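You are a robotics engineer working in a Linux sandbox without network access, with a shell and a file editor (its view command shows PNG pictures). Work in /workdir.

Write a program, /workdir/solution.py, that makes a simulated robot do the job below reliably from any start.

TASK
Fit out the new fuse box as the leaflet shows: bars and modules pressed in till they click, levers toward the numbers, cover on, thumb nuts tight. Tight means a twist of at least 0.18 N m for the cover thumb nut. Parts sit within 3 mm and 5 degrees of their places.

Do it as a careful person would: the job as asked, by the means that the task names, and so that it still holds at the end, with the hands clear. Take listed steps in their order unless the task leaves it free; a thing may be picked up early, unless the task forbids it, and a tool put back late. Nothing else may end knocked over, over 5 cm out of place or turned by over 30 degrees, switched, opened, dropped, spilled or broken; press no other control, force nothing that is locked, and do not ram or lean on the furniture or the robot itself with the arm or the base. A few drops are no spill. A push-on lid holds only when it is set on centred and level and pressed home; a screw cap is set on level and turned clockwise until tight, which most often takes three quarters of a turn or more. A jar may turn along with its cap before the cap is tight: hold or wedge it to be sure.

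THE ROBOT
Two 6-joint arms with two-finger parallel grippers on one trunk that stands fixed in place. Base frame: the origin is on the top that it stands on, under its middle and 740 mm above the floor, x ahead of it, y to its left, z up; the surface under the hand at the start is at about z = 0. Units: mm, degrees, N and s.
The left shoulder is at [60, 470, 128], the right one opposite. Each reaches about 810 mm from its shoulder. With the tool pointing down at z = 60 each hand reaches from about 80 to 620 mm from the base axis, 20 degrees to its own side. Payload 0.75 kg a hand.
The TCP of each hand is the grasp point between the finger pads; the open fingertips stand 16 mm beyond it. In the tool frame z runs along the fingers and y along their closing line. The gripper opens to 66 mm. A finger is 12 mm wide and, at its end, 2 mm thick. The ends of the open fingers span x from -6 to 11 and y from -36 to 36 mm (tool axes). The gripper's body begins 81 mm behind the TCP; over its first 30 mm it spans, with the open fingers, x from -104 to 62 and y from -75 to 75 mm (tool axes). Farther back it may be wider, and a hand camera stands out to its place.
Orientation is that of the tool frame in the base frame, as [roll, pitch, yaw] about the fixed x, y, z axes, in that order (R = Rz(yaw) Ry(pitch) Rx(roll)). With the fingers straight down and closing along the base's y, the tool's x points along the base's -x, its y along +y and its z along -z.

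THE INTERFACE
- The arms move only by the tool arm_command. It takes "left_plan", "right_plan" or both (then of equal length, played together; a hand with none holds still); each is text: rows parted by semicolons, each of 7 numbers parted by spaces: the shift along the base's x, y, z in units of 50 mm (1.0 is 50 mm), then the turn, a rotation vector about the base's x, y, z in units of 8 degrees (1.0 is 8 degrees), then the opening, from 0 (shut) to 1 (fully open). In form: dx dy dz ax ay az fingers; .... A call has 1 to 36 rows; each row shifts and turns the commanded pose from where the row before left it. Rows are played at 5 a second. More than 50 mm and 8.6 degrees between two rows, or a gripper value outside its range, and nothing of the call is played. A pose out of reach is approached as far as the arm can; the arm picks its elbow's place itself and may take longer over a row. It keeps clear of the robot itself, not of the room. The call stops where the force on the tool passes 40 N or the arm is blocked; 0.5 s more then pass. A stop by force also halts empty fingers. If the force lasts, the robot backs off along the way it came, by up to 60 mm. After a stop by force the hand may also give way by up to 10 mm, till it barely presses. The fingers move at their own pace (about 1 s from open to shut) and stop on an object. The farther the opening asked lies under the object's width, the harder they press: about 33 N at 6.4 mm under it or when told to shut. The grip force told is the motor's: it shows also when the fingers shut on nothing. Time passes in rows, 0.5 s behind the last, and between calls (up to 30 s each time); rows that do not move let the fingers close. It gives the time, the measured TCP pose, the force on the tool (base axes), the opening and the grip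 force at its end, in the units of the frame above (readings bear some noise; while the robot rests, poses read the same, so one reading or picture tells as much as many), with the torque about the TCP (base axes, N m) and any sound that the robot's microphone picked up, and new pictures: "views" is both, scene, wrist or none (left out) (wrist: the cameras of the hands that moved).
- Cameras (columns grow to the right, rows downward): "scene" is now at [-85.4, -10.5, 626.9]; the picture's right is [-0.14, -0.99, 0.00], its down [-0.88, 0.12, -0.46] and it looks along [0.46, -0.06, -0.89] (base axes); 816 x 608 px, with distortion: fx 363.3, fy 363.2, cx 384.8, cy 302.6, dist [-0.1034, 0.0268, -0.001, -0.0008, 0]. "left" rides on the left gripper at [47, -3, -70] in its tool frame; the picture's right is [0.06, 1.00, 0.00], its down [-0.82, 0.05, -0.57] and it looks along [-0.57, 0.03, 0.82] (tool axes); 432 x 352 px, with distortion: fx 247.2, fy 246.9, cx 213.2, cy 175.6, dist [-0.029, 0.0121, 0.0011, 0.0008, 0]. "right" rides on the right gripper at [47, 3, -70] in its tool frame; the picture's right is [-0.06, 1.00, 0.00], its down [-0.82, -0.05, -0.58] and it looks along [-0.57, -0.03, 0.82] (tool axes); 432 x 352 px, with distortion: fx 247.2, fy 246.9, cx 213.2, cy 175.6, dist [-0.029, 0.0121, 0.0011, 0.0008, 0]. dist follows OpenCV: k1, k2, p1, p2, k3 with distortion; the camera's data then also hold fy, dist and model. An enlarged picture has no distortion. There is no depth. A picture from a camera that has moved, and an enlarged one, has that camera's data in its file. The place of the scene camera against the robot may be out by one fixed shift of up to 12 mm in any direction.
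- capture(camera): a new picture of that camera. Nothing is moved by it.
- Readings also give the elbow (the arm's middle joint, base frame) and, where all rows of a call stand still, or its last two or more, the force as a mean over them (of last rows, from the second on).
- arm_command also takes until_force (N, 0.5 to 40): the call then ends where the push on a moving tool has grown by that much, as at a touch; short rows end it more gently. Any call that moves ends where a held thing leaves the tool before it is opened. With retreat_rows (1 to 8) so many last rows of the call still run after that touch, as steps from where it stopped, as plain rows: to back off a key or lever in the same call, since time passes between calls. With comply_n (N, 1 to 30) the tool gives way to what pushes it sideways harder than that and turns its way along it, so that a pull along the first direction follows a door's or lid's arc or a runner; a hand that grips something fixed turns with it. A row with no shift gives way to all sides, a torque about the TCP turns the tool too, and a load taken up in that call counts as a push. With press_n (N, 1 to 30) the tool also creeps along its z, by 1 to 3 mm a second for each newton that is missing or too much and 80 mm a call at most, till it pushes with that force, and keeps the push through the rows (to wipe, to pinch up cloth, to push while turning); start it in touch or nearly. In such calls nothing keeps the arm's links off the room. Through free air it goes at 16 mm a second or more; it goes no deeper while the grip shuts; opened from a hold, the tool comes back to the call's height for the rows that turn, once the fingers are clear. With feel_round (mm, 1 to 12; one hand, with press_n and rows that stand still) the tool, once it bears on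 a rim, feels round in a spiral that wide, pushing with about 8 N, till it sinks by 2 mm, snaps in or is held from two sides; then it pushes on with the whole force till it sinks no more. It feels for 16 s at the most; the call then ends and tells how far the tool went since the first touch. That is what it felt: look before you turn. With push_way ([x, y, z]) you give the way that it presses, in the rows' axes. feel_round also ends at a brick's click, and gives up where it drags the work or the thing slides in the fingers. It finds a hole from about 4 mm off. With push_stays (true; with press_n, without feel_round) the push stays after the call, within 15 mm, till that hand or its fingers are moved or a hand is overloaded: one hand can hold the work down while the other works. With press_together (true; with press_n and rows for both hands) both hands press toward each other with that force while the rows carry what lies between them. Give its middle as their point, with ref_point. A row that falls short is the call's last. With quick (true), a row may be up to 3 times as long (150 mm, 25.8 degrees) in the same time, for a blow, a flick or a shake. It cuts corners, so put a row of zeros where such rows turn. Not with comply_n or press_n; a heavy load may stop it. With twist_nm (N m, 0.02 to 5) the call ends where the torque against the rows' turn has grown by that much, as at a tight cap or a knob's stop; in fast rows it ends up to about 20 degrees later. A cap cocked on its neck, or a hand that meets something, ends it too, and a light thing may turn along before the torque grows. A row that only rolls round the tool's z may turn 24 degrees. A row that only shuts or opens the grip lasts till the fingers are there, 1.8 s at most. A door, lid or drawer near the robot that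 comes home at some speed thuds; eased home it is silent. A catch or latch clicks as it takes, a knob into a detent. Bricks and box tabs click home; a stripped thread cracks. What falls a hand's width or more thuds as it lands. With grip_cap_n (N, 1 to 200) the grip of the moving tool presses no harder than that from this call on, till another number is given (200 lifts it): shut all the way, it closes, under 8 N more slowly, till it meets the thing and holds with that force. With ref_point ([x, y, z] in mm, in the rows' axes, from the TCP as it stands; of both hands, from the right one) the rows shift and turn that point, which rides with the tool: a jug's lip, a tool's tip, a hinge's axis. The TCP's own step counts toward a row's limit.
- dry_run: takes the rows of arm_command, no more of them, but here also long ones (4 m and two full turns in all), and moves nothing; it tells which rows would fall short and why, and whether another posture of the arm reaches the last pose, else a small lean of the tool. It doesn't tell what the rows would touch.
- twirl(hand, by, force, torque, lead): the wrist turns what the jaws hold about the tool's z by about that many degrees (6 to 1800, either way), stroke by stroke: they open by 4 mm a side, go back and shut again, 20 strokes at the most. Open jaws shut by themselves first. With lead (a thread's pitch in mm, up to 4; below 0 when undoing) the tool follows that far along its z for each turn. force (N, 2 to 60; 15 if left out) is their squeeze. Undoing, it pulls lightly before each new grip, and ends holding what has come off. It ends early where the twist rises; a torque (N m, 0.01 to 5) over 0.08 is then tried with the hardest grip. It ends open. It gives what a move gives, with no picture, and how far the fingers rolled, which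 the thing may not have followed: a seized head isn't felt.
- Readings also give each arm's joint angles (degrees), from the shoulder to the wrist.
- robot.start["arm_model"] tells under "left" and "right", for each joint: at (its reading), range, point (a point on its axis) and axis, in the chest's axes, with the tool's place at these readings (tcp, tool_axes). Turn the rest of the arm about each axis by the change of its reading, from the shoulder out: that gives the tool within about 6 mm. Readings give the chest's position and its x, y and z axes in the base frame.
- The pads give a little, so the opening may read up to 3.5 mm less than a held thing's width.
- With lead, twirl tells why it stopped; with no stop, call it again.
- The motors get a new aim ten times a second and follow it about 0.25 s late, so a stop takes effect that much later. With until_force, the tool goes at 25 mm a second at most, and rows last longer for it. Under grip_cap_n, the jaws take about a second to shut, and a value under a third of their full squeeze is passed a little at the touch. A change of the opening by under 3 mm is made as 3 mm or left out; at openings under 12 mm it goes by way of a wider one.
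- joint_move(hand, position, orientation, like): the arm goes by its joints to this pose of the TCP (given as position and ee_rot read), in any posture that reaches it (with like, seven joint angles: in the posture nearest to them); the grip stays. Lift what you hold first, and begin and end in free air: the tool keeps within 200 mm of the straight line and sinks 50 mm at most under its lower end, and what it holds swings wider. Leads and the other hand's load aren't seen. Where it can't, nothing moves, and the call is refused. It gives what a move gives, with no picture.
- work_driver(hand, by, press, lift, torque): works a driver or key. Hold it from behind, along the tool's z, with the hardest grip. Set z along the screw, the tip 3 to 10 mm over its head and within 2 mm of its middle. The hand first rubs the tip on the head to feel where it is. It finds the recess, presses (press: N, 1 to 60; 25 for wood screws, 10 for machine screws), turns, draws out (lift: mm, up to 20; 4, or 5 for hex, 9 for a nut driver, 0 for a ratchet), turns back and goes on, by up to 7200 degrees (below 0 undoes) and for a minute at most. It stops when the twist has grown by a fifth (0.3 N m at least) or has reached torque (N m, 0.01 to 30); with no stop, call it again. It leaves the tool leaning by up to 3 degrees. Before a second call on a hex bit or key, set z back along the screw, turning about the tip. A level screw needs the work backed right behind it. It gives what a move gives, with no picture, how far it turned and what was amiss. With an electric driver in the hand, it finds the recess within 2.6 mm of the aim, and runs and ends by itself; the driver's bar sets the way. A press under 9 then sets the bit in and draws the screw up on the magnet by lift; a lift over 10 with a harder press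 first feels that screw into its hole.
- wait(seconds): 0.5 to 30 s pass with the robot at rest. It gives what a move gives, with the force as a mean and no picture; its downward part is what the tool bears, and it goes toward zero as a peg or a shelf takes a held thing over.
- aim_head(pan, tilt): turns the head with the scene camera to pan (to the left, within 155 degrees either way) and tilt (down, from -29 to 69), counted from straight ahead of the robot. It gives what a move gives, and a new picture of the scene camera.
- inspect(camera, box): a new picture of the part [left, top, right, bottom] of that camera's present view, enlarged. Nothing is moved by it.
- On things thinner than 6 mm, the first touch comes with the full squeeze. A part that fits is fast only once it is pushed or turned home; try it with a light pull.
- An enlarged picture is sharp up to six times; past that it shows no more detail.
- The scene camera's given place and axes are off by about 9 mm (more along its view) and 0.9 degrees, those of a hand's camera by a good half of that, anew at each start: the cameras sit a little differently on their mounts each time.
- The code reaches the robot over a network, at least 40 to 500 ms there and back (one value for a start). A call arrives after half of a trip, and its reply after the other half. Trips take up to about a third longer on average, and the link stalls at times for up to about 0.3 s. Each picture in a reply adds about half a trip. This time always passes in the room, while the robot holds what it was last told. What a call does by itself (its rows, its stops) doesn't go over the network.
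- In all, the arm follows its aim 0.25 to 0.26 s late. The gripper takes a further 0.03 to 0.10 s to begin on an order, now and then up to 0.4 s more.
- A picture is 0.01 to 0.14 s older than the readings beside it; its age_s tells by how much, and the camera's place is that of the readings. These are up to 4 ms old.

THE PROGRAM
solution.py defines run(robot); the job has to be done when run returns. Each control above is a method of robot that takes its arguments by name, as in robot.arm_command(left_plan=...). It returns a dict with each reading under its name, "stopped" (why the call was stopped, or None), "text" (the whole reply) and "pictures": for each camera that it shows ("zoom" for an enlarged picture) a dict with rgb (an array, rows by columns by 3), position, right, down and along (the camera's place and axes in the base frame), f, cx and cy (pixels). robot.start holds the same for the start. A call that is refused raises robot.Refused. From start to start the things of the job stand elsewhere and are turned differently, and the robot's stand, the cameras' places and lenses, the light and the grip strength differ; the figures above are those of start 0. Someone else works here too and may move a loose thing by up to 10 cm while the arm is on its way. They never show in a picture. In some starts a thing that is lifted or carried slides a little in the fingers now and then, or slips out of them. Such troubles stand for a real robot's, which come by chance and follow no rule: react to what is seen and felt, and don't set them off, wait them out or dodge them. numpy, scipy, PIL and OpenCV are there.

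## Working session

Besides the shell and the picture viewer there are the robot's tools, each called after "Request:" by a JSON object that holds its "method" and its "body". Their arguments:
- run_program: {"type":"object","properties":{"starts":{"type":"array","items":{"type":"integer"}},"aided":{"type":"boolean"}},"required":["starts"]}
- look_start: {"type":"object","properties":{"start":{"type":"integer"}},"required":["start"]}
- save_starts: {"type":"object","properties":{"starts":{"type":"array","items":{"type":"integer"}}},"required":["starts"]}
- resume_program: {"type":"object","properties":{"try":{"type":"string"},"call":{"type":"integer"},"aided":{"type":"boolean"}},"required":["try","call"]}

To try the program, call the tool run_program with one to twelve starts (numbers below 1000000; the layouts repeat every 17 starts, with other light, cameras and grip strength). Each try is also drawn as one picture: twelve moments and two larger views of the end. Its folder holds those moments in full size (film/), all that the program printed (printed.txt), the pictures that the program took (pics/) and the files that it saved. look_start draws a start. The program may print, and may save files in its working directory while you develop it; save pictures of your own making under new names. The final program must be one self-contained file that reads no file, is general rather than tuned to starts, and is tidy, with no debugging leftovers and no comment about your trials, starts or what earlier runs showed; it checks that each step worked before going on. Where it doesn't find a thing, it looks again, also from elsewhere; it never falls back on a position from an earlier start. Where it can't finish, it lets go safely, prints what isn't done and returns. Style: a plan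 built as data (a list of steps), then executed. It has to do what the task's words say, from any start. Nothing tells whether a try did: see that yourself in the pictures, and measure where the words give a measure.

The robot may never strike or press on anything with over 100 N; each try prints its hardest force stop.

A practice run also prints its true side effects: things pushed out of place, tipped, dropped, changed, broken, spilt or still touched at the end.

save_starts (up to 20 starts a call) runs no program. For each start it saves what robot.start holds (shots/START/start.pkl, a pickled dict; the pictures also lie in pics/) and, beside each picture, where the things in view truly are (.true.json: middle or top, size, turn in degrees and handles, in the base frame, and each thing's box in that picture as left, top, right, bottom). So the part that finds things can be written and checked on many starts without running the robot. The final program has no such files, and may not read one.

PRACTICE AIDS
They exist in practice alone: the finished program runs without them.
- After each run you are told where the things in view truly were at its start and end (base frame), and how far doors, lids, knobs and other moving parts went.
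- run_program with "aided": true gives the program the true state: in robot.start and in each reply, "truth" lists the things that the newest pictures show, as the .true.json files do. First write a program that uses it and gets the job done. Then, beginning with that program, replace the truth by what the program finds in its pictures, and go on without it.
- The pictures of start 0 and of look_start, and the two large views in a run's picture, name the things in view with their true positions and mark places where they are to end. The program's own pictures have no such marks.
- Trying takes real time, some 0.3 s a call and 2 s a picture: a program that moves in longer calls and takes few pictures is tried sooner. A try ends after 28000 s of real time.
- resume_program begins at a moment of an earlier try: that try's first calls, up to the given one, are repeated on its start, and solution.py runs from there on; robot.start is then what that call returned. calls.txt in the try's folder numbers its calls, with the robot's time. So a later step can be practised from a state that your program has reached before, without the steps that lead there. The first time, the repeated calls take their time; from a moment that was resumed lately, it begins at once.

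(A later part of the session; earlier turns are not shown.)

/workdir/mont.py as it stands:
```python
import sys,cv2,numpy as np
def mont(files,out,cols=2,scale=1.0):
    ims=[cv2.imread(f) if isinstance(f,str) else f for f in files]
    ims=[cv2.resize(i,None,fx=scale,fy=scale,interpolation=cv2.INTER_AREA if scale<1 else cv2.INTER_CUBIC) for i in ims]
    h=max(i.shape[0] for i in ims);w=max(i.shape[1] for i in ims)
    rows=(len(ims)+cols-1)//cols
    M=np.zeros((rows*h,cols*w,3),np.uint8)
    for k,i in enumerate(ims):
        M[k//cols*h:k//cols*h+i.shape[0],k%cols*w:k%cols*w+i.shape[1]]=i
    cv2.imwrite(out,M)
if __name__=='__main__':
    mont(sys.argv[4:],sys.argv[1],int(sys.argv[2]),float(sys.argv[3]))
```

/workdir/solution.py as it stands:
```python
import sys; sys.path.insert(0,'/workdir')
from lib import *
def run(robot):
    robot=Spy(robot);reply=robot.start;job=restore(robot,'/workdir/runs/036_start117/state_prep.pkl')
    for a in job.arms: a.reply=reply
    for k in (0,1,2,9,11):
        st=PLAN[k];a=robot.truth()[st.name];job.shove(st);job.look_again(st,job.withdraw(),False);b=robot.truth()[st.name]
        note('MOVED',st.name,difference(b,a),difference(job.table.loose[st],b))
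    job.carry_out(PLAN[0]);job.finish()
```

```bash
cd /workdir; wc -l src/*.py; for f in src/*.py; do awk -v f=$f 'length>120 && !/note\(/ {print f":"NR": "$0}' $f; done | wc -l; cat build.py; cat lint.py; cat dev_full.py; cat lib.py
```

```text
   156 src/a_geometry.py
   162 src/b_shapes.py
   289 src/c_parts.py
   481 src/d_vision.py
   163 src/e_arm.py
   212 src/f_planning.py
   228 src/g_table.py
    87 src/h_calibration.py
   469 src/i_job.py
  2247 total
64
"""dev: joins src/*.py into a self-contained program, without the note(...) calls"""
import ast,glob,sys
text=''.join(open(f).read() for f in sorted(glob.glob('/workdir/src/*.py')))
drop=set()
for node in ast.walk(ast.parse(text)):
    if isinstance(node,ast.Expr) and isinstance(node.value,ast.Call) and getattr(node.value.func,'id','')=='note':
        drop|=set(range(node.lineno,node.end_lineno+1))
lines=[l for k,l in enumerate(text.splitlines(),1) if k not in drop and not l.rstrip().endswith('# dev')]
out='\n'.join(lines)+'\n'
ast.parse(out);assert 'note(' not in out
open(sys.argv[1] if len(sys.argv)>1 else '/workdir/solution.py','w').write(out)
print(len(lines),'lines; longest',max(map(len,lines)))
"""dev: unused names in solution.py"""
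import ast,re,sys
src=open('/workdir/solution.py').read();tree=ast.parse(src)
loads={n.id for n in ast.walk(tree) if isinstance(n,ast.Name) and isinstance(n.ctx,ast.Load)}|{n.attr for n in ast.walk(tree) if isinstance(n,ast.Attribute) and isinstance(n.ctx,ast.Load)}
for n in ast.walk(tree):
    if isinstance(n,(ast.FunctionDef,ast.ClassDef)) and n.name not in loads and not n.name.startswith('__'): print('unused def',n.name,n.lineno)
    if isinstance(n,ast.Attribute) and isinstance(n.ctx,ast.Store) and n.attr not in loads: print('unused attr',n.attr,n.lineno)
    if isinstance(n,ast.AnnAssign) and n.target.id not in loads: print('unused field',n.target.id,n.lineno)
    if isinstance(n,(ast.Import,ast.ImportFrom)):
        for a in n.names:
            if (a.asname or a.name) not in loads: print('unused import',a.name)
    if isinstance(n,ast.FunctionDef):
        l={m.id for m in ast.walk(n) if isinstance(m,ast.Name) and isinstance(m.ctx,ast.Load)}
        for m in ast.walk(n):
            if isinstance(m,ast.Name) and isinstance(m.ctx,ast.Store) and m.id not in l and m.id!='_': print('unused local',n.name,m.id,m.lineno)
            if isinstance(m,ast.arg) and m.arg not in l and m.arg!='self': print('unused arg',n.name,m.arg,m.lineno)
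for n in tree.body:
    if isinstance(n,ast.Assign):
        for m in ast.walk(n):
            if isinstance(m,ast.Name) and isinstance(m.ctx,ast.Store) and m.id not in loads: print('unused global',m.id,m.lineno)
for k,l in enumerate(src.splitlines(),1):
    if len(l)>int(sys.argv[1]): print('long',k,len(l))
import sys; sys.path.insert(0,'/workdir')
from lib import *
import traceback
def run(robot):
    robot=Spy(robot);t0=time.time()
    try:
        job=Job(robot);job.prepare();save(job,'prep')
        for T in job.table.leaflets:
            if job.table.view.shows(job.table.view.project(T[:3,3]),0): note('leaflet',view=job.table.look(apply(T,LEAFLET.shape.vertices)))
        for k,st in enumerate(PLAN):
            job.carry_out(st);save(job,str(k))
            t=robot.truth()
            if 'base' in t and st.name in t: note('TRUTH',st.name,difference(inverse(t['base'])@t[st.name],st.seat),t['base'][:2,3])
        job.finish();print('DONE cpu %.0f real %.0f'%(time.process_time(),time.time()-t0))
    except Exception: note('FAILED',traceback.format_exc());print(traceback.format_exc()[-120:])
"""dev: load the sources into one namespace"""
import os;os.environ['OPENBLAS_NUM_THREADS']='1'
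import glob,pickle,time,sys
for f in sorted(glob.glob('/workdir/src/*.py')): exec(compile(open(f).read(),f,'exec'))
from mont import mont
cv2.setNumThreads(1)
np.set_printoptions(suppress=True,linewidth=2000,precision=2)
def draw(view,things,scale=2,crop=None,others=(),r=12):
    im=cv2.resize(view.rgb[:,:,::-1],None,fx=scale,fy=scale,interpolation=cv2.INTER_CUBIC)
    for k,(sh,T) in enumerate(things):
        o=Outline(view,sh,T,[t for t in things if t[1] is not T]+list(others),5000)
        for u,v in (o.pixels+0.5)*scale-0.5: cv2.circle(im,(int(u*16),int(v*16)),r,[(255,0,255),(0,255,0),(255,128,0),(0,0,255)][k%4],-1,cv2.LINE_AA,4)
    if crop is not None:
        sh,T=things[0];uv=view.project(apply(T,sh.vertices))*scale;a=np.maximum(uv.min(0)-crop,0).astype(int);b=(uv.max(0)+crop).astype(int)
        im=im[a[1]:b[1],a[0]:b[0]]
    return im
def oldlog(s): return pickle.load(open(sorted(glob.glob(f'/workdir/runs/0[01]?_start{s}/log.pkl'))[-1],'rb'))
KINDS={s.name:s.kind for s in PLAN}
TN={'neutral terminal bar':['neutral bar'],'earth terminal bar':['earth bar'],'main switch':['main switch'],'earth leakage switch':['earth leakage switch'],'blank module':['blank module'],'fuse box cover':['cover'],
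    'circuit breaker':[c+' breaker' for c in ('yellow','blue','orange','green','purple')],'cover thumb nut':['first thumb nut','second thumb nut'],'fuse box base':['base'],'fuse box leaflet':['leaflet']}
KINDS['base']=BASE;KINDS['leaflet']=LEAFLET
def truth_poses(truth):
    out={};cnt={}
    for t in truth:
        if t['name'] not in TN: continue
        k=cnt.get(t['name'],0);cnt[t['name']]=k+1;n=TN[t['name']][k];kind=KINDS[n];x,y,z=t['centre'];yaw=t['yaw']
        if t['tilt']<45: T=shift(x,y,t['foot_top_z'][0])@turn(2,yaw)
        elif 'bar' in n: T=shift(x,y,z)@turn(2,yaw)@turn(0,90)@shift(z=-11.5)
        else: T=shift(x,y,z)@turn(2,yaw+180)@turn(1,-90)@shift(z=-t['size'][2]/2)
        out[n]=T
    return out
class FakeRobot:
    def __init__(s,n):
        d=glob.glob(f'/workdir/runs/01[23]_start{n}')[0];s.S=pickle.load(open(d+'/survey.pkl','rb'));s.start=s.S['start'];s.big=cv2.imread(d+'/big.jpg')[:,:,::-1];s.n=0
        s.arms=[Arm(s,h) for h in('left','right')]
        for a in s.arms: a.reply=s.S['reply']
        s.truth=truth_poses(s.start['truth'])
    def inspect(s,camera,box):
        s.n+=1
        if box[2]-box[0]>800: return {'pictures':{'zoom':s.S['full']}}
        c=s.start['pictures']['scene'];Kb=s.S['Kb'];l,t,r,b=box
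        p=cv2.undistortPoints(np.array([[[l,t],[r,t],[l,b],[r,b]]],float),np.array([[c['f'],0,c['cx']],[0,c['f'],c['cy']],[0,0,1]]),c['dist'],P=Kb)[:,0] if 0 else cv2.undistortPoints(np.array([[l,t],[r,t],[l,b],[r,b]],float)[:,None],np.array([[c['f'],0,c['cx']],[0,c['f'],c['cy']],[0,0,1]]),c['dist'],P=Kb)[:,0]
        lo,hi=p.min(0),p.max(0);k=816/(hi-lo)[0]
        im=cv2.warpAffine(s.big,np.array([[k,0,-lo[0]*k],[0,k,-lo[1]*k]]),(816,606))
        return {'pictures':{'zoom':dict(s.S['full'],rgb=im,f=Kb[0,0]*k,cx=(Kb[0,2]-lo[0])*k,cy=(Kb[1,2]-lo[1])*k)}}
SURV=[34,36,38,40,41,42,44,47,48,50]
NOTE={'n':0,'robot':None,'quiet':False}
def note(*a,view=None,draw=None,**k):
    NOTE['n']+=1;r=NOTE['robot']
    line=' '.join(('%.2f'%x if isinstance(x,float) else str(np.round(x,1)) if isinstance(x,np.ndarray) else str(x)) for x in a)
    if r is None:
        if not NOTE['quiet']: print(line)
        return
    with open('log.txt','a') as f: f.write('%d c%d t%.0f %s\n'%(NOTE['n'],r.calls,r.time,line))
    if view is not None:
        cv2.imwrite('n%04d.jpg'%NOTE['n'],globals()['draw'](view,draw or [],2,r=12),[cv2.IMWRITE_JPEG_QUALITY,85])
        pickle.dump(dict(png=cv2.imencode('.png',view.rgb)[1],f=view.f,centre=view.centre,T=view.T,poses=[T for _,T in draw or []]),open('n%04d.pkl'%NOTE['n'],'wb'))
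def noted(path):
    d=pickle.load(open(path,'rb'));v=View(dict(rgb=cv2.imdecode(d['png'],1),f=d['f'],cx=d['centre'][0],cy=d['centre'][1]),d['T']);return v,d['poses']
class Spy:
    """counts calls, keeps truth"""
    def __init__(s,robot): s._r=robot;s.calls=0;s.time=robot.start.get('time_s',0);s.start=robot.start;s.Refused=robot.Refused;NOTE['robot']=s
    def __getattr__(s,n):
        def call(**k):
            out=getattr(s._r,n)(**k);s.calls+=1;s.time=out.get('time_s',s.time)
            if 'text' in out and n!='inspect':
                with open('replies.txt','a') as f: f.write('c%d %s %s\n%s\n'%(s.calls,n,{a:(b if not isinstance(b,str) else b.count(';')+1) for a,b in k.items()},out['text']))
            return out
        return call
    def truth(s,cam='scene'): return truth_poses(s.capture(camera=cam).get('truth',[]))
def save(job,tag):
    t=job.table;r=NOTE['robot']
    S=dict(arms=[dict(offsets=a.offsets,shoulder=a.shoulder,mount=a.mount,read_mount=a.read_mount,drift=a.drift,opening=a.opening,lead=a.lead,reply={k:v for k,v in a.reply.items() if k!='pictures'},
        caught=a.caught,load=a.load and (PLAN.index(a.load.step),vars(a.load.grip),a.load.in_hand)) for a in job.arms],start=r.start,
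        table=dict(correction=t.correction,base=t.base,leaflets=t.leaflets,clutter=t.clutter,pan=t.pan,tilt=t.tilt,pans=t.pans),loose={PLAN.index(s):T for s,T in t.loose.items()},seated=[PLAN.index(s) for s in t.seated],
        calls=r.calls,seen_base=getattr(job,'seen_base',None))
    pickle.dump(S,open(f'state_{tag}.pkl','wb'));note('STATE',tag,'call',r.calls)
def restore(robot,path):
    S=pickle.load(open(path,'rb'));robot.start=S['start'];robot.calls=S['calls'];job=Job(robot)
    for a,d in zip(job.arms,S['arms']):
        a.__dict__.update(d)
        if d['load']: st=PLAN[d['load'][0]];a.load=Load(st,Grip(**d['load'][1]),d['load'][2],st.kind.shape)
    job.table.__dict__.update(S['table']);job.table.loose={PLAN[k]:T for k,T in S['loose'].items()};job.table.seated=[PLAN[k] for k in S['seated']];job.seen_base=S['seen_base']
    return job
```

```bash
cd /workdir; cat src/a_geometry.py src/b_shapes.py
```

```text
"""Fits out the fuse box: terminal bars, modules, cover and thumb nuts.

The job is a list of steps (PLAN). For each step the part is found by matching its shape with the pictures, brought
to its seat by as few grips as its pose and the arms' reach allow, lined up under the hand's camera and fastened.
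Lengths are in millimetres and angles in degrees.
"""
import copy
import itertools
from dataclasses import dataclass, field, replace
from functools import cached_property, lru_cache

import cv2
import numpy as np
from scipy.optimize import least_squares
from scipy.spatial import ConvexHull
from scipy.spatial.transform import Rotation

RANDOM = np.random.default_rng(0)


class Trouble(Exception):
    """Something did not go as planned."""


# ---------------------------------------------------------------------------
# Poses: 4 x 4 matrices, or stacks of them
# ---------------------------------------------------------------------------

def pose(position=(0, 0, 0), rotation=None):
    T = np.zeros(np.shape(position)[:-1] + (4, 4)) + np.eye(4)
    T[..., :3, 3] = position
    if rotation is not None:
        T[..., :3, :3] = rotation
    return T


def shift(x=0.0, y=0.0, z=0.0):
    return pose(np.stack(np.broadcast_arrays(x, y, z), -1))


def turn(axis, degrees):
    """A turn about axis 0, 1 or 2."""
    angle, i, j = np.radians(degrees), (axis + 1) % 3, (axis + 2) % 3
    T = np.zeros(np.shape(angle) + (4, 4)) + np.eye(4)
    T[..., i, i] = T[..., j, j] = np.cos(angle)
    T[..., j, i], T[..., i, j] = np.sin(angle), -np.sin(angle)
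    return T


def inverse(T):
    return np.linalg.inv(T)


def apply(T, points):
    """The points in the outer frame; for a stack of poses, one set of points each."""
    origin = T[..., None, :3, 3] if T.ndim > 2 else T[:3, 3]
    return np.asarray(points, float) @ np.swapaxes(T[..., :3, :3], -1, -2) + origin


def from_vector(v):
    """The pose with shift v[:3] and rotation vector v[3:]."""
    v = np.asarray(v, float)
    rotation = Rotation.from_rotvec(v[..., 3:].reshape(-1, 3), degrees=True).as_matrix()
    return pose(v[..., :3], rotation.reshape(*v.shape[:-1], 3, 3))


def difference(A, B):
    """The shift and the turn, in the outer axes, that take pose B to pose A."""
    between = Rotation.from_matrix(A[..., :3, :3] @ np.swapaxes(B[..., :3, :3], -1, -2))
    return np.concatenate([A[..., :3, 3] - B[..., :3, 3], between.as_rotvec(degrees=True)], -1)


def moved(T, v):
    """Pose T after a shift and a turn about its own origin, both in the outer axes."""
    step = from_vector(v)
    return pose(T[..., :3, 3] + step[..., :3, 3], step[..., :3, :3] @ T[..., :3, :3])


def raised(T, height):
    return shift(z=height) @ T


def size(v):
    return np.linalg.norm(v, axis=-1)


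def unit(v):
    return v / (size(v)[..., None] + 1e-12)


def spreads(*sigmas, axes=None):
    """The information matrix for these standard errors of shift and turn, along the axes of a pose."""
    R = np.kron(np.eye(2), np.eye(3) if axes is None else axes[:3, :3])
    return R @ np.diag(1.0 / np.square(sigmas)) @ R.T


def evenly(shift_error, turn_error):
    return spreads(*[shift_error] * 3, *[turn_error] * 3)


def swayed(centre, T, information):
    """The covariance of the pose T when it moves with a frame at `centre`, whose pose is known that well."""
    lever = np.eye(6)
    lever[:3, 3:] = np.radians(np.cross(np.eye(3), T[:3, 3] - centre)).T
    return lever @ np.linalg.inv(information) @ lever.T


DOWN = turn(1, 180)

# ---------------------------------------------------------------------------
# Arm kinematics. Joints: waist, shoulder, elbow, forearm roll, wrist, hand roll
# ---------------------------------------------------------------------------

SHOULDERS = {"left": np.array([60.0, 470.0, 128.0]), "right": np.array([60.0, -470.0, 128.0])}
UPPER_ARM, ELBOW_OFFSET, FOREARM, HAND_LENGTH = 300.0, 60.0, 300.0, 199.7
JOINT_AXES = (2, 1, 1, 2, 1, 2)
JOINT_LOW = np.array([-150.0, -75.0, 20.0, -115.0, 18.0, -168.0])
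JOINT_HIGH = np.array([150.0, 70.0, 160.0, 115.0, 122.0, 168.0])


def joint_frames(shoulder, q):
    """Frames after each of the six joints, and the tool's."""
    q = np.moveaxis(np.asarray(q, float), -1, 0)
    steps = [pose(shoulder) @ turn(2, q[0]), turn(1, q[1]), shift(ELBOW_OFFSET, 0, UPPER_ARM) @ turn(1, q[2]),
             turn(2, q[3]), shift(z=FOREARM) @ turn(1, q[4]), turn(2, q[5]), shift(z=HAND_LENGTH)]
    return list(itertools.accumulate(steps, np.matmul))


def tool_pose(shoulder, q):
    return joint_frames(shoulder, q)[-1]


def joints_for(shoulder, T):
    """Joint angles for a tool pose, with the elbow up; not numbers where it is well beyond the stretched arm."""
    wrist = T[..., :3, 3] - HAND_LENGTH * T[..., :3, 2] - shoulder
    upper, far = np.hypot(UPPER_ARM, ELBOW_OFFSET), size(wrist)
    far = np.where(far < upper + FOREARM + 8, np.clip(far, 10, upper + FOREARM - 0.001), np.nan)
    line = np.arctan2(size(wrist[..., :2]), wrist[..., 2])
    first = line - np.arccos((upper ** 2 + far ** 2 - FOREARM ** 2) / (2 * upper * far))
    second = line + np.arccos((FOREARM ** 2 + far ** 2 - upper ** 2) / (2 * FOREARM * far))
    waist, lift = np.arctan2(wrist[..., 1], wrist[..., 0]), first - np.arctan2(ELBOW_OFFSET, UPPER_ARM)
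    M = turn(1, -np.degrees(second)) @ turn(2, -np.degrees(waist)) @ T
    return np.degrees(np.stack([waist, lift, second - lift, np.arctan2(M[..., 1, 2], M[..., 0, 2]),
                                np.arccos(np.clip(M[..., 2, 2], -1, 1)), np.arctan2(M[..., 2, 1], -M[..., 2, 0])], -1))


def joint_margin(q):
    """Degrees left to the nearest limit. The wrist bends less where the gripper's back faces the forearm."""
    folded = JOINT_HIGH[4] - 0.45 * (np.abs(q[..., 5]) - 125.0) - q[..., 4]
    return np.nan_to_num(np.minimum(np.minimum(q - JOINT_LOW, JOINT_HIGH - q).min(-1), folded), nan=-1e3)


def wrist_reach(q):
    """The level distance from the shoulder to the wrist."""
    lift, forearm = np.radians(q[..., 1]), np.radians(q[..., 1] + q[..., 2])
    return UPPER_ARM * np.sin(lift) + ELBOW_OFFSET * np.cos(lift) + FOREARM * np.sin(forearm)


# ---------------------------------------------------------------------------
# Shapes: rigid things made of convex, coloured pieces
# ---------------------------------------------------------------------------

COLOURS = {"table": (178, 140, 98), "wood": (156, 116, 79), "white": (218, 216, 211), "grey": (189, 184, 177),
           "floor": (162, 157, 153), "steel": (124, 123, 120), "copper": (140, 90, 64), "brass": (170, 130, 55),
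           "dark": (54, 52, 51), "red": (196, 62, 58), "yellow": (221, 190, 77), "blue": (68, 106, 176),
           "orange": (210, 124, 60), "green": (90, 152, 79), "purple": (122, 82, 154), "slate": (160, 165, 174)}
COLOUR_NAMES = list(COLOURS)


def loft(colour, *levels):
    """A convex piece through rectangles (x0, x1, y0, y1, z)."""
    return np.array([(x, y, z) for x0, x1, y0, y1, z in levels for x in (x0, x1) for y in (y0, y1)], float), colour


def block(colour, x0, x1, y0, y1, z0, z1):
    return loft(colour, (x0, x1, y0, y1, z0), (x0, x1, y0, y1, z1))


def rod(colour, x, y, radius, z0, z1, sides=16):
    angles = np.linspace(0, 2 * np.pi, sides, endpoint=False)
    return np.array([(x + radius * np.cos(a), y + radius * np.sin(a), z) for a in angles for z in (z0, z1)]), colour


def frame(colour, x, y, outer, inner, z0, z1):
    """Four blocks round an opening; outer and inner are half lengths and half widths."""
    (a, b), (c, d) = outer, inner
    return [block(colour, x - a, x + a, y - b, y - d, z0, z1), block(colour, x - a, x + a, y + d, y + b, z0, z1),
            block(colour, x - a, x - c, y - d, y + d, z0, z1), block(colour, x + c, x + a, y - d, y + d, z0, z1)]


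class Shape:
    """Planes for ray casting, and samples of the edges and faces for matching with pictures."""

    def __init__(self, pieces, spacing=2.0):
        self.pieces, self.spacing = pieces, spacing
        self.vertices = np.vstack([vertices for vertices, _ in pieces])
        self.low, self.high = self.vertices.min(0), self.vertices.max(0)
        self.middle, self.span = (self.low + self.high) / 2, size(self.high - self.low)
        self.hulls = [ConvexHull(vertices) for vertices, _ in pieces]
        planes = [np.unique(hull.equations.round(4) + 0.0, axis=0) for hull in self.hulls]
        self.planes = np.vstack(planes).astype(np.float32)
        self.first_plane = np.cumsum([0] + [len(p) for p in planes[:-1]])
        self.plane_piece = np.repeat(np.arange(len(planes)), [len(p) for p in planes])
        self.colours = np.array([COLOUR_NAMES.index(colour) for _, colour in pieces])

    def gaps(self, points):
        """For each point and piece, how far the point lies outside it (negative inside)."""
        heights = np.asarray(points, np.float32) @ self.planes[:, :3].T + self.planes[:, 3]
        return np.maximum.reduceat(heights, self.first_plane, axis=1)

    def piece_at(self, points):
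        gaps = self.gaps(points)
        return np.where(gaps.min(1) < 0, gaps.argmin(1), -1)

    def cast(self, origin, rays):
        """Where rays first meet the shape, in ray lengths (inf for a miss), and on which plane."""
        rays = np.asarray(rays, np.float32)
        depth, plane = np.full(len(rays), np.inf), np.zeros(len(rays), int)
        with np.errstate(divide="ignore", invalid="ignore"):
            ends = (np.array([self.low, self.high])[:, None] - origin) / rays
        near = np.flatnonzero(np.maximum(ends.min(0).max(1), 0) <= ends.max(0).min(1) + 1e-4)
        if len(near):
            rate = self.planes[:, :3] @ rays[near].T
            rate[np.abs(rate) < 1e-6] = 1e-6
            reach = -(self.planes[:, :3] @ np.float32(origin) + self.planes[:, 3])[:, None] / rate
            inward, outward = np.where(rate < 0, reach, np.float32(0)), np.where(rate > 0, reach, np.float32(np.inf))
            spans = list(zip(self.first_plane, [*self.first_plane[1:], len(self.planes)]))
            enter = np.array([inward[a:b].max(0) for a, b in spans])
            enter[enter >= np.array([outward[a:b].min(0) for a, b in spans])] = np.inf
            depth[near] = enter.min(0)
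            plane[near] = np.where(self.plane_piece[:, None] == enter.argmin(0), inward, -1).argmax(0)
        return depth, plane

    def sees(self, eye, points):
        """Which points on the shape are in sight from the eye."""
        return self.cast(eye, points - eye)[0] > 1.0 - 0.8 / size(points - eye)

    @cached_property
    def cloud(self):
        """Points all over the surface, for telling how near the shape comes to other things."""
        spacing = max(self.spacing, self.span / 22)
        points = [self.vertices]
        for hull in self.hulls:
            for a, b, c in hull.points[hull.simplices]:
                count = int(max(size(b - a), size(c - a), size(c - b)) / spacing * 1.5) + 1
                points.append([a + (i * (b - a) + j * (c - a)) / count for i in range(count + 1) for j in range(count + 1 - i)])
        points = np.vstack(points)
        return points[np.unique(np.floor(points / spacing), axis=0, return_index=True)[1]]

    @cached_property
    def edges(self):
        """Points on the edges, their directions and the normals of the two faces that meet there."""
        rows = []
        for index, hull in enumerate(self.hulls):
            for a, b in zip(np.repeat(np.arange(len(hull.neighbors)), 3), hull.neighbors.ravel()):
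                if a < b and size(hull.equations[a] - hull.equations[b]) > 1e-3:
                    start, end = hull.points[np.intersect1d(hull.simplices[a], hull.simplices[b])]
                    count = max(1, round(size(end - start) / self.spacing))
                    rows += [(index, *start + (end - start) * (k + 0.5) / count, *unit(end - start),
                              *hull.equations[a, :3], *hull.equations[b, :3]) for k in range(count)]
        piece, points, ways, first, second = np.split(np.array(rows), [1, 4, 7, 10], axis=1)
        cosine = np.sum(first * second, 1, keepdims=True)
        over_first = self.piece_at(points + 0.3 * unit(first * cosine - second) + 0.05 * first)
        over_second = self.piece_at(points + 0.3 * unit(second * cosine - first) + 0.05 * second)
        other = np.maximum(over_first, over_second)
        seam = (other >= 0) & (self.colours[other] == self.colours[piece[:, 0].astype(int)])
        keep = ((over_first < 0) | (over_second < 0)) & ~seam
        return points[keep], ways[keep], np.stack([first, second], 1)[keep]

    def edges_seen(self, eye, index):
        """Which of these edge samples show as an outline or a crease from the eye."""
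        points, normals = self.edges[0][index], self.edges[2][index]
        facing = np.einsum("nij,nj->ni", normals, eye - points)
        sharp = np.sum(normals[:, 0] * normals[:, 1], 1) < 0.9
        seen = (facing.max(1) > 0) & ((facing.min(1) <= 0) | sharp)
        seen[seen] = self.sees(eye, points[seen])
        return seen

    @cached_property
    def sketch(self):
        """What shows of the shape from each of many directions."""
        heights, angles = np.linspace(-0.99, 0.99, 120), np.arange(120) * np.pi * (3 - np.sqrt(5))
        directions = np.c_[np.sqrt(1 - heights ** 2)[:, None] * np.c_[np.cos(angles), np.sin(angles)], heights]
        points, ways, _ = self.edges
        sides = []
        for eye in self.middle + max(3 * self.span, 600) * directions:
            square = np.linalg.svd((eye - self.middle)[None])[2][1:]
            flat = (self.vertices - self.middle) @ square.T
            rays = self.middle + RANDOM.uniform(flat.min(0), flat.max(0), (700, 2)) @ square - eye
            depth, plane = self.cast(eye, rays)
            hit = np.flatnonzero(np.isfinite(depth))
            colours = self.colours[self.plane_piece[plane]]
            share = np.bincount(colours[hit])[colours[hit]] ** -0.5
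            faces = RANDOM.choice(hit, 60, p=share / share.sum())
            areas = np.prod(np.ptp(flat, axis=0)) / len(rays) * np.bincount(colours[hit])[colours[faces]] / np.bincount(colours[faces])[colours[faces]]
            edges = np.arange(len(points))[::1 + len(points) // 400]
            edges = edges[self.edges_seen(eye, edges)]
            length = len(edges) * (1 + len(points) // 400) * self.spacing
            across = unit(np.cross(ways[edges], points[edges] - eye)) * (4 + self.span / 80)
            beside = np.vstack([points[edges] + across, points[edges] - across])
            beside = beside[np.isinf(self.cast(eye, beside - eye)[0])]
            edges = edges[np.linspace(0, len(edges) - 1, 70).astype(int)]
            sides.append((eye + rays[faces] * depth[faces, None], colours[faces], areas, points[edges], ways[edges], length,
                          beside[np.linspace(0, len(beside) - 1, 30).astype(int)]))
        return Sketch(directions, *map(np.array, zip(*sides)))


@dataclass
class Sketch:
    """For each direction: points on the faces, points on the edges, and points just outside the outline."""
    directions: np.ndarray
    face_points: np.ndarray
    face_colours: np.ndarray
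    face_areas: np.ndarray
    edge_points: np.ndarray
    edge_ways: np.ndarray
    edge_length: np.ndarray
    halo_points: np.ndarray
```

```bash
cd /workdir; cat src/c_parts.py
```

```text
# ---------------------------------------------------------------------------
# The things of the job. The base's x runs along the rail toward slot 10, its y away from the numbers
# ---------------------------------------------------------------------------

SIDES = (-1, 1)
SLOT_PITCH, STUD_X, STUD_Y, HOLDER_X, HOLDER_Y = 18.0, 98.0, -60.0, 46.0, 61.6
FLOOR, RAIL_TOP, BLADE_TOP, HOLDER_FLOOR, HOLDER_TOP, POST_TOP, STUD_TOP = 23.3, 29.0, 32.8, 35.5, 41.0, 71.2, 81.0
FINGER_END, FULL_OPENING = np.array([3.4, 0.0, 16.0]), 66.0
WIDEST_RELEASE = 64.4  # any wider, a bar could wedge between its brass's end and its body's


def base_pieces():
    pieces = [block("wood", -135, 135, -98, 98, 0, 18), block("floor", -114.3, 114.3, -79.2, 79.2, 18, FLOOR),
              *frame("white", 0, 0, (116.9, 81.8), (114.3, 79.2), 18, 38.6),
              block("steel", -100.5, 100.5, -17, 17, FLOOR, RAIL_TOP)]
    pieces += [block("copper", x - 0.5, x + 0.5, 24, 34.8, FLOOR, BLADE_TOP) for x in (np.arange(10) - 4.5) * SLOT_PITCH]
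    for side in SIDES:
        x = side * HOLDER_X
        pieces += [block("white", x - 38.2, x + 38.2, HOLDER_Y - 10.7, HOLDER_Y + 10.7, FLOOR, HOLDER_FLOOR),
                   *frame("white", x, HOLDER_Y, (38.2, 10.7), (35.5, 8.0), HOLDER_FLOOR, HOLDER_TOP),
                   rod("white", side * 104, 60, 6, FLOOR, POST_TOP), rod("white", side * STUD_X, STUD_Y, 7, FLOOR, POST_TOP),
                   rod("brass", side * STUD_X, STUD_Y, 2.9, POST_TOP, STUD_TOP, 12)]
    return pieces


def module_pieces(slots, nose, lever=None):
    """A body on two feet, one of them slit for the blades; on top the nose with its lever and label."""
    w = slots * SLOT_PITCH / 2 - 0.4
    pieces = [block("grey", -w, w, -40.5, 40.5, 10, 44), block(nose, -w, w, -22.5, 22.5, 44, 65.6),
              loft("grey", (0.8 - w, w - 0.8, -40.5, -19.5, 0), (-w, w, -40.5, -17.9, 2.2), (-w, w, -40.5, -17.9, 10))]
    blades = (np.arange(slots) - (slots - 1) / 2) * SLOT_PITCH
    pieces += [loft("grey", (a + 0.8, b - 0.8, 19.5, 40.5, 0), (a, b, 17.9, 40.5, 2.2), (a, b, 17.9, 40.5, 10))
               for a, b in zip([-w, *blades + 1.1], [*blades - 1.1, w])]
    if lever:
        pieces += [loft(lever, (1.9 - w, w - 1.9, -18, -7.6, 65.6), (1.9 - w, w - 1.9, -18, -13, 74)),
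                   block("white", 1.4 - w, w - 1.4, 3, 19.1, 65.6, 66.3)]
    return pieces


def bar_pieces(colour):
    return [loft(colour, (-34, 34, -6, 6, 0), (-35, 35, -7, 7, 1.6), (-35, 35, -7, 7, 18)),
            block("brass", -31, 31, -4, 4, 18, 22.8), *(rod("grey", x, 0, 2.8, 22.8, 23.5, 9) for x in np.arange(-3, 4) * 8.5)]


def cover_pieces():
    return [*frame("white", 0, 0, (121, 86), (118, 83), 0, 41), *frame("white", 0, 0, (121, 86), (91, 23.5), 41, 44),
            block("slate", -45, 45, -59.7, -44, 44, 61.2),
            *(rod("dark", side * STUD_X, STUD_Y, 4, 44, 44.2, 12) for side in SIDES)]


def finger_pieces(opening, padding=0.0, whole=False):
    levels = ((-1.6, 8.4, 0.0, 1.5, 16), (-14.8, 16.2, 3.6, 18.4, -22))
    if whole:
        levels = (levels[0], (-22, 24, 4.0, 28.0, -42), (-22, 24, 4.0, 30.0, -62))
    return [loft("dark", *((x0 - padding, x1 + padding, side * (opening / 2 + inner - padding),
                            side * (opening / 2 + outer + padding), z + padding) for x0, x1, inner, outer, z in levels))
            for side in SIDES]


@lru_cache(maxsize=None)
def fingers(opening):
    """The fingers as they hide things from the hand's camera."""
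    return Shape(finger_pieces(opening, 1.5, True))


@lru_cache(maxsize=None)
def finger_cloud(opening):
    return Shape(finger_pieces(opening, whole=True), 7).cloud


GRIPPER_BODY = Shape([block("dark", -18, 18, -76, 76, -100, -73), block("dark", -36, 30, -38, 38, -100, -86),
                      block("dark", -114, -32, -24, 24, -137, -93), block("dark", 18, 63, -13, 13, -95, -72),
                      block("dark", -40, 38, -32, 32, -225, -100)], 14)


@dataclass(eq=False)
class Grip:
    """A way to hold a part: the tool's pose in the part's frame."""
    T: np.ndarray
    width: float
    opening: float
    seat_cost: float = np.inf
    pick_cost: float = 0.0
    beside: float = 0.0  # the fingers come down this far off the part, along its z
    spare: bool = False  # the fingers come along their own length, not straight down

    def is_like(self, other):
        return size(self.T[:3, :3].ravel() - other.T[:3, :3].ravel()) < 0.5

    def before(self, T, distance):
        """The tool's pose that far short of this grip on a part at T: over it, but square to the closing line."""
        if self.spare:
            return T @ self.T @ shift(z=-distance)
        tool = T @ shift(z=self.beside) @ self.T
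        up = unit((0, 0, 1) - tool[..., 2:3, 1] * tool[..., :3, 1])
        return pose(up * np.asarray(distance)[..., None]) @ tool


def grips(end, way, width, opening, **notes):
    """The two grips that bring the fingers' ends to a point, with the tool turned by `way` from straight down."""
    return [Grip(pose(end) @ way @ DOWN @ turn(2, flip) @ pose(-FINGER_END), width, opening, **notes) for flip in (0, 180)]


def module_grips(slots):
    """By the ends of the nose, from above or slanting from either side; when it lies, also by label and underside."""
    found = []
    for lean in (0, 15, -15, 30, -30, 45, -45, 60, -60, 75, -75, 90, -90):
        sine = np.sin(np.radians(lean))
        end = (-sine * (4.0 if slots == 1 else 1.0), 0, 50.0 + 2.5 * abs(sine) + max(0.0, abs(lean) - 55) / 6)
        found += grips(end, turn(1, lean), 45, 59, seat_cost={0: 0, 15: 8}.get(lean, np.inf))
    for grip in found:
        grip.seat_cost += 1.5 * (grip.T[0, 0] < 0)  # from the neighbour's side the hand's camera sees less
    for side, lean in itertools.product(SIDES, (0, 15, -15, 28, -28)):
        way = turn(1, side * 90) @ turn(2, 90) @ turn(1, lean)
        end = (side * (slots * SLOT_PITCH / 2 - 11.0), 5.0 - 5.0 * way[1, 2], 38.0)
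        found += grips(end, way, 56, FULL_OPENING, pick_cost=5)
    return found


def bar_grips():
    """Across the body when it stands; across body and brass when it lies; by the brass's ends to stand it up."""
    found = []
    for lean in (0, 18, -18, 35, -35):
        low = 5.0 * abs(np.sin(np.radians(lean)))
        found += grips((0, 0, 12.5 + low * 0.7), turn(1, lean), 14, 26, seat_cost={0: 0, 18: 8}.get(abs(lean), np.inf))
        for side in SIDES:
            found += grips((0, side * (3.5 - low), 11.5), turn(0, side * 90) @ turn(1, lean), 23, 36)
    for side, lean in itertools.product(SIDES, (30, 38, 46, 54, 62)):
        sine, cosine = np.sin(np.radians(lean)), np.cos(np.radians(lean))
        found += grips((0, side * (4.5 - 5.0 * cosine), 18.0 + 5.0 * sine), turn(0, side * lean) @ turn(2, 90), 62, 66,
                       beside=4.5)
    return found


def nut_grips():
    """Across the knurl: from above to screw it on, slanting to fetch it from afar."""
    return [grip for yaw in range(0, 180, 30) for lean in (0, 20, -20, 35, -35)
            for grip in grips((0, 0, 4.0 + abs(lean) / 12), turn(2, yaw) @ turn(1, lean), 26, 40, seat_cost=np.inf if lean else 0)]


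def cover_grips():
    return [grip for lean in (0, 15, -15, 30, -30)
            for grip in grips((0, -52, 46.0 + abs(lean) / 12), turn(1, lean), 16, 30, seat_cost=abs(lean) / 5)]


ACROSS_X, ACROSS_Y, ACROSS_Z = turn(2, 90), np.eye(4), turn(0, 90)


def module_pinches(slots):
    width = slots * SLOT_PITCH - 1
    pinches = [((0, y, z), ACROSS_X, width) for y, z in ((0, 26), (-28, 12), (28, 12), (-28, 32), (28, 32), (0, 54))]
    for x in (-1, 1) if slots == 1 else (-10, 0, 10):
        pinches += [((x, 0, 56), ACROSS_Y, 45), ((x, 11, 38), ACROSS_Z, 56)]
        for side in SIDES:
            pinches += [((x, side * 29.2, 3.5), ACROSS_Y, 23), ((x, side * 33, 22), ACROSS_Z, 44)]
    return pinches


BAR_PINCHES = [pinch for x in (-25, -12, 0, 12, 25) for pinch in (((x, 0, 10), ACROSS_Y, 14), ((x, 0, 11.5), ACROSS_Z, 23))]
NUT_PINCHES = [((0, 0, 11.4), turn(2, yaw), 26) for yaw in range(0, 180, 30)]
COVER_PINCHES = [((x, -52, 53), ACROSS_Y, 16) for x in (-25, 0, 25)]


@dataclass(eq=False)
class Kind:
    """A shape, the colour that gives it away, the ways it can rest and be held, and the turns that change nothing.

    It is set down only on the first few of its sides, each at the cost of its unsteadiness.
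    A pinch is a place where fingers can close on it: a point, a turn of the closing line, and the width there."""
    shape: Shape
    colour: str
    sides: tuple = (np.eye(4),)
    unsteadiness: tuple = (0,)
    grips: list = field(default_factory=list)
    pinches: list = field(default_factory=list)
    symmetries: tuple = (0,)
    swing: float = 180.0

    @cached_property
    def spare_grips(self):
        """For awkward places: grips on all its pinches, from every side on which the part itself leaves room."""
        found = []
        for (point, closing, width), play in itertools.product(self.pinches, (10, 5)):
            opening, cost = min(width + play, FULL_OPENING), 14 - play / 2
            swept = np.vstack([finger_cloud(width + 3), *(finger_cloud(opening) - (0, 0, back) for back in (0, 4, 12, 24))])
            for angle, depth in itertools.product(range(0, 360, 12), (2, 6)):
                way = closing @ turn(1, angle)
                pair = grips(point - depth * way[:3, 2], way, width, opening, pick_cost=cost - depth / 2, spare=True)
                found += [grip for grip in pair if self.shape.gaps(apply(grip.T, swept)).min() > 0.3]
        return found

    @cached_property
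    def rests(self):
        """Its poses on the table, with its middle over the origin."""
        turned = [apply(side, self.shape.vertices) for side in self.sides]
        return np.array([pose(-np.r_[(v.min(0) + v.max(0))[:2] / 2, v[:, 2].min()]) @ side
                         for v, side in zip(turned, self.sides)])

    def rest_of(self, T):
        return self.rests[np.argmax(self.rests[:, 2, :3] @ T[2, :3])]

    def levelled(self, T):
        """The nearest pose in which it rests on the table."""
        between, middle = T @ inverse(self.rest_of(T)), apply(T, self.shape.middle)
        level = turn(2, np.degrees(np.arctan2(between[1, 0] - between[0, 1], between[0, 0] + between[1, 1]))) @ self.rest_of(T)
        return shift(*(middle - apply(level, self.shape.middle))[:2]) @ level

    def lies_flat(self, T):
        return size(difference(self.levelled(T), T)) < 4.5

    def lookalikes(self, T):
        """The ways in which it could rest in the same place and direction."""
        return [T @ inverse(self.rest_of(T)) @ turn(2, yaw) @ rest for rest in self.rests for yaw in (0, 180)]


def module(slots, nose, lever=None):
    sides = (np.eye(4), turn(1, -90), turn(1, 90))
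    return Kind(Shape(module_pieces(slots, nose, lever), 1.5), nose, sides, (0, 0, 0), module_grips(slots), module_pinches(slots))


def bar(colour):
    sides = (np.eye(4), turn(0, 90), turn(1, 90), turn(0, 180))
    return Kind(Shape(bar_pieces(colour), 1.2), colour, sides, (0, 0, 9), bar_grips(), BAR_PINCHES, (0, 180))


BASE = Kind(Shape(base_pieces(), 2.5), "steel")
LEAFLET_STEPS = Shape([block("white", -half, half, -212, 212, 0, 275 - 2.7 * half) for half in np.arange(7, 100, 5)])
LEAFLET = Kind(Shape([loft("white", (-96.5, 96.5, -210, 210, 0), (-1.5, 1.5, -210, 210, 265))], 6), "white", swing=10.0)
COVER = Kind(Shape(cover_pieces(), 2.5), "slate", grips=cover_grips(), pinches=COVER_PINCHES)
NUT = Kind(Shape([rod("dark", 0, 0, 12.7, 5.8, 17, 24), rod("brass", 0, 0, 7, 0, 5.8)], 1.2), "dark",
           (np.eye(4), turn(0, 90), turn(0, 180)), (0, 6), nut_grips(), NUT_PINCHES, tuple(range(0, 360, 30)))


@dataclass(eq=False)
class Fastening:
    """How a part comes home. The heights count from its seat."""
    action: str
    over: float  # it passes over the other parts
    stages: tuple  # it is lined up
    guided: float  # it is within its guides
    resting: float  # it bears on its catch, seat or thread
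    beside: float = 0.0  # how far aside it comes down, to keep off a neighbour
    dodge: float = 0.0  # how far it moves toward an end that has come down on something
    stroke: int = 0  # how far it is turned with each grip, given room


CLIP = Fastening("click_in", 50, (24, 12), 4.0, 3.0)
FIRST_ON_RAIL = Fastening("click_in", 60, (28, 15), 7.5, 5.0)
NEXT_ON_RAIL = Fastening("click_in", 82, (32, 15), 7.5, 5.0, beside=6.0)
LAY_ON = Fastening("lay_on", 60, (36, 23), 5.0, 0.0, dodge=1.2)
SCREW_ON = Fastening("screw_on", 35, (22, 15), 7.0, 5.5, stroke=180)
PITCH, TWIST = 1.0, 0.25


@dataclass(eq=False)
class Step:
    """One part of the leaflet: its seat on the base, and how it is fastened there."""
    name: str
    kind: Kind
    seat: np.ndarray
    fastening: Fastening

    def within_guides(self, T):
        """Whether the part, at this pose on the base, only has to be fastened."""
        off = min(difference(T, self.seat @ turn(2, np.array(self.kind.symmetries, float))), key=size)
        return size(off[:2]) < 3.5 and off[2] < self.fastening.guided + 1 and size(off[3:]) < 18


def slot(first, last=None):
    return shift(((first + (last or first)) / 2 - 5.5) * SLOT_PITCH, 0, FLOOR)


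PLAN = [
    Step("neutral bar", bar("blue"), shift(-HOLDER_X, HOLDER_Y, HOLDER_FLOOR), CLIP),
    Step("earth bar", bar("green"), shift(HOLDER_X, HOLDER_Y, HOLDER_FLOOR), CLIP),
    Step("main switch", module(2, "red", "dark"), slot(1, 2), FIRST_ON_RAIL),
    Step("earth leakage switch", module(2, "dark", "white"), slot(3, 4), NEXT_ON_RAIL),
    Step("yellow breaker", module(1, "yellow", "dark"), slot(5), NEXT_ON_RAIL),
    Step("blue breaker", module(1, "blue", "dark"), slot(6), NEXT_ON_RAIL),
    Step("orange breaker", module(1, "orange", "dark"), slot(7), NEXT_ON_RAIL),
    Step("green breaker", module(1, "green", "dark"), slot(8), NEXT_ON_RAIL),
    Step("purple breaker", module(1, "purple", "dark"), slot(9), NEXT_ON_RAIL),
    Step("blank module", module(1, "white"), slot(10), NEXT_ON_RAIL),
    Step("cover", COVER, shift(0, 0, POST_TOP - 41), LAY_ON),
    Step("first thumb nut", NUT, shift(-STUD_X, STUD_Y, POST_TOP + 3), SCREW_ON),
    Step("second thumb nut", NUT, shift(STUD_X, STUD_Y, POST_TOP + 3), SCREW_ON),
]
```

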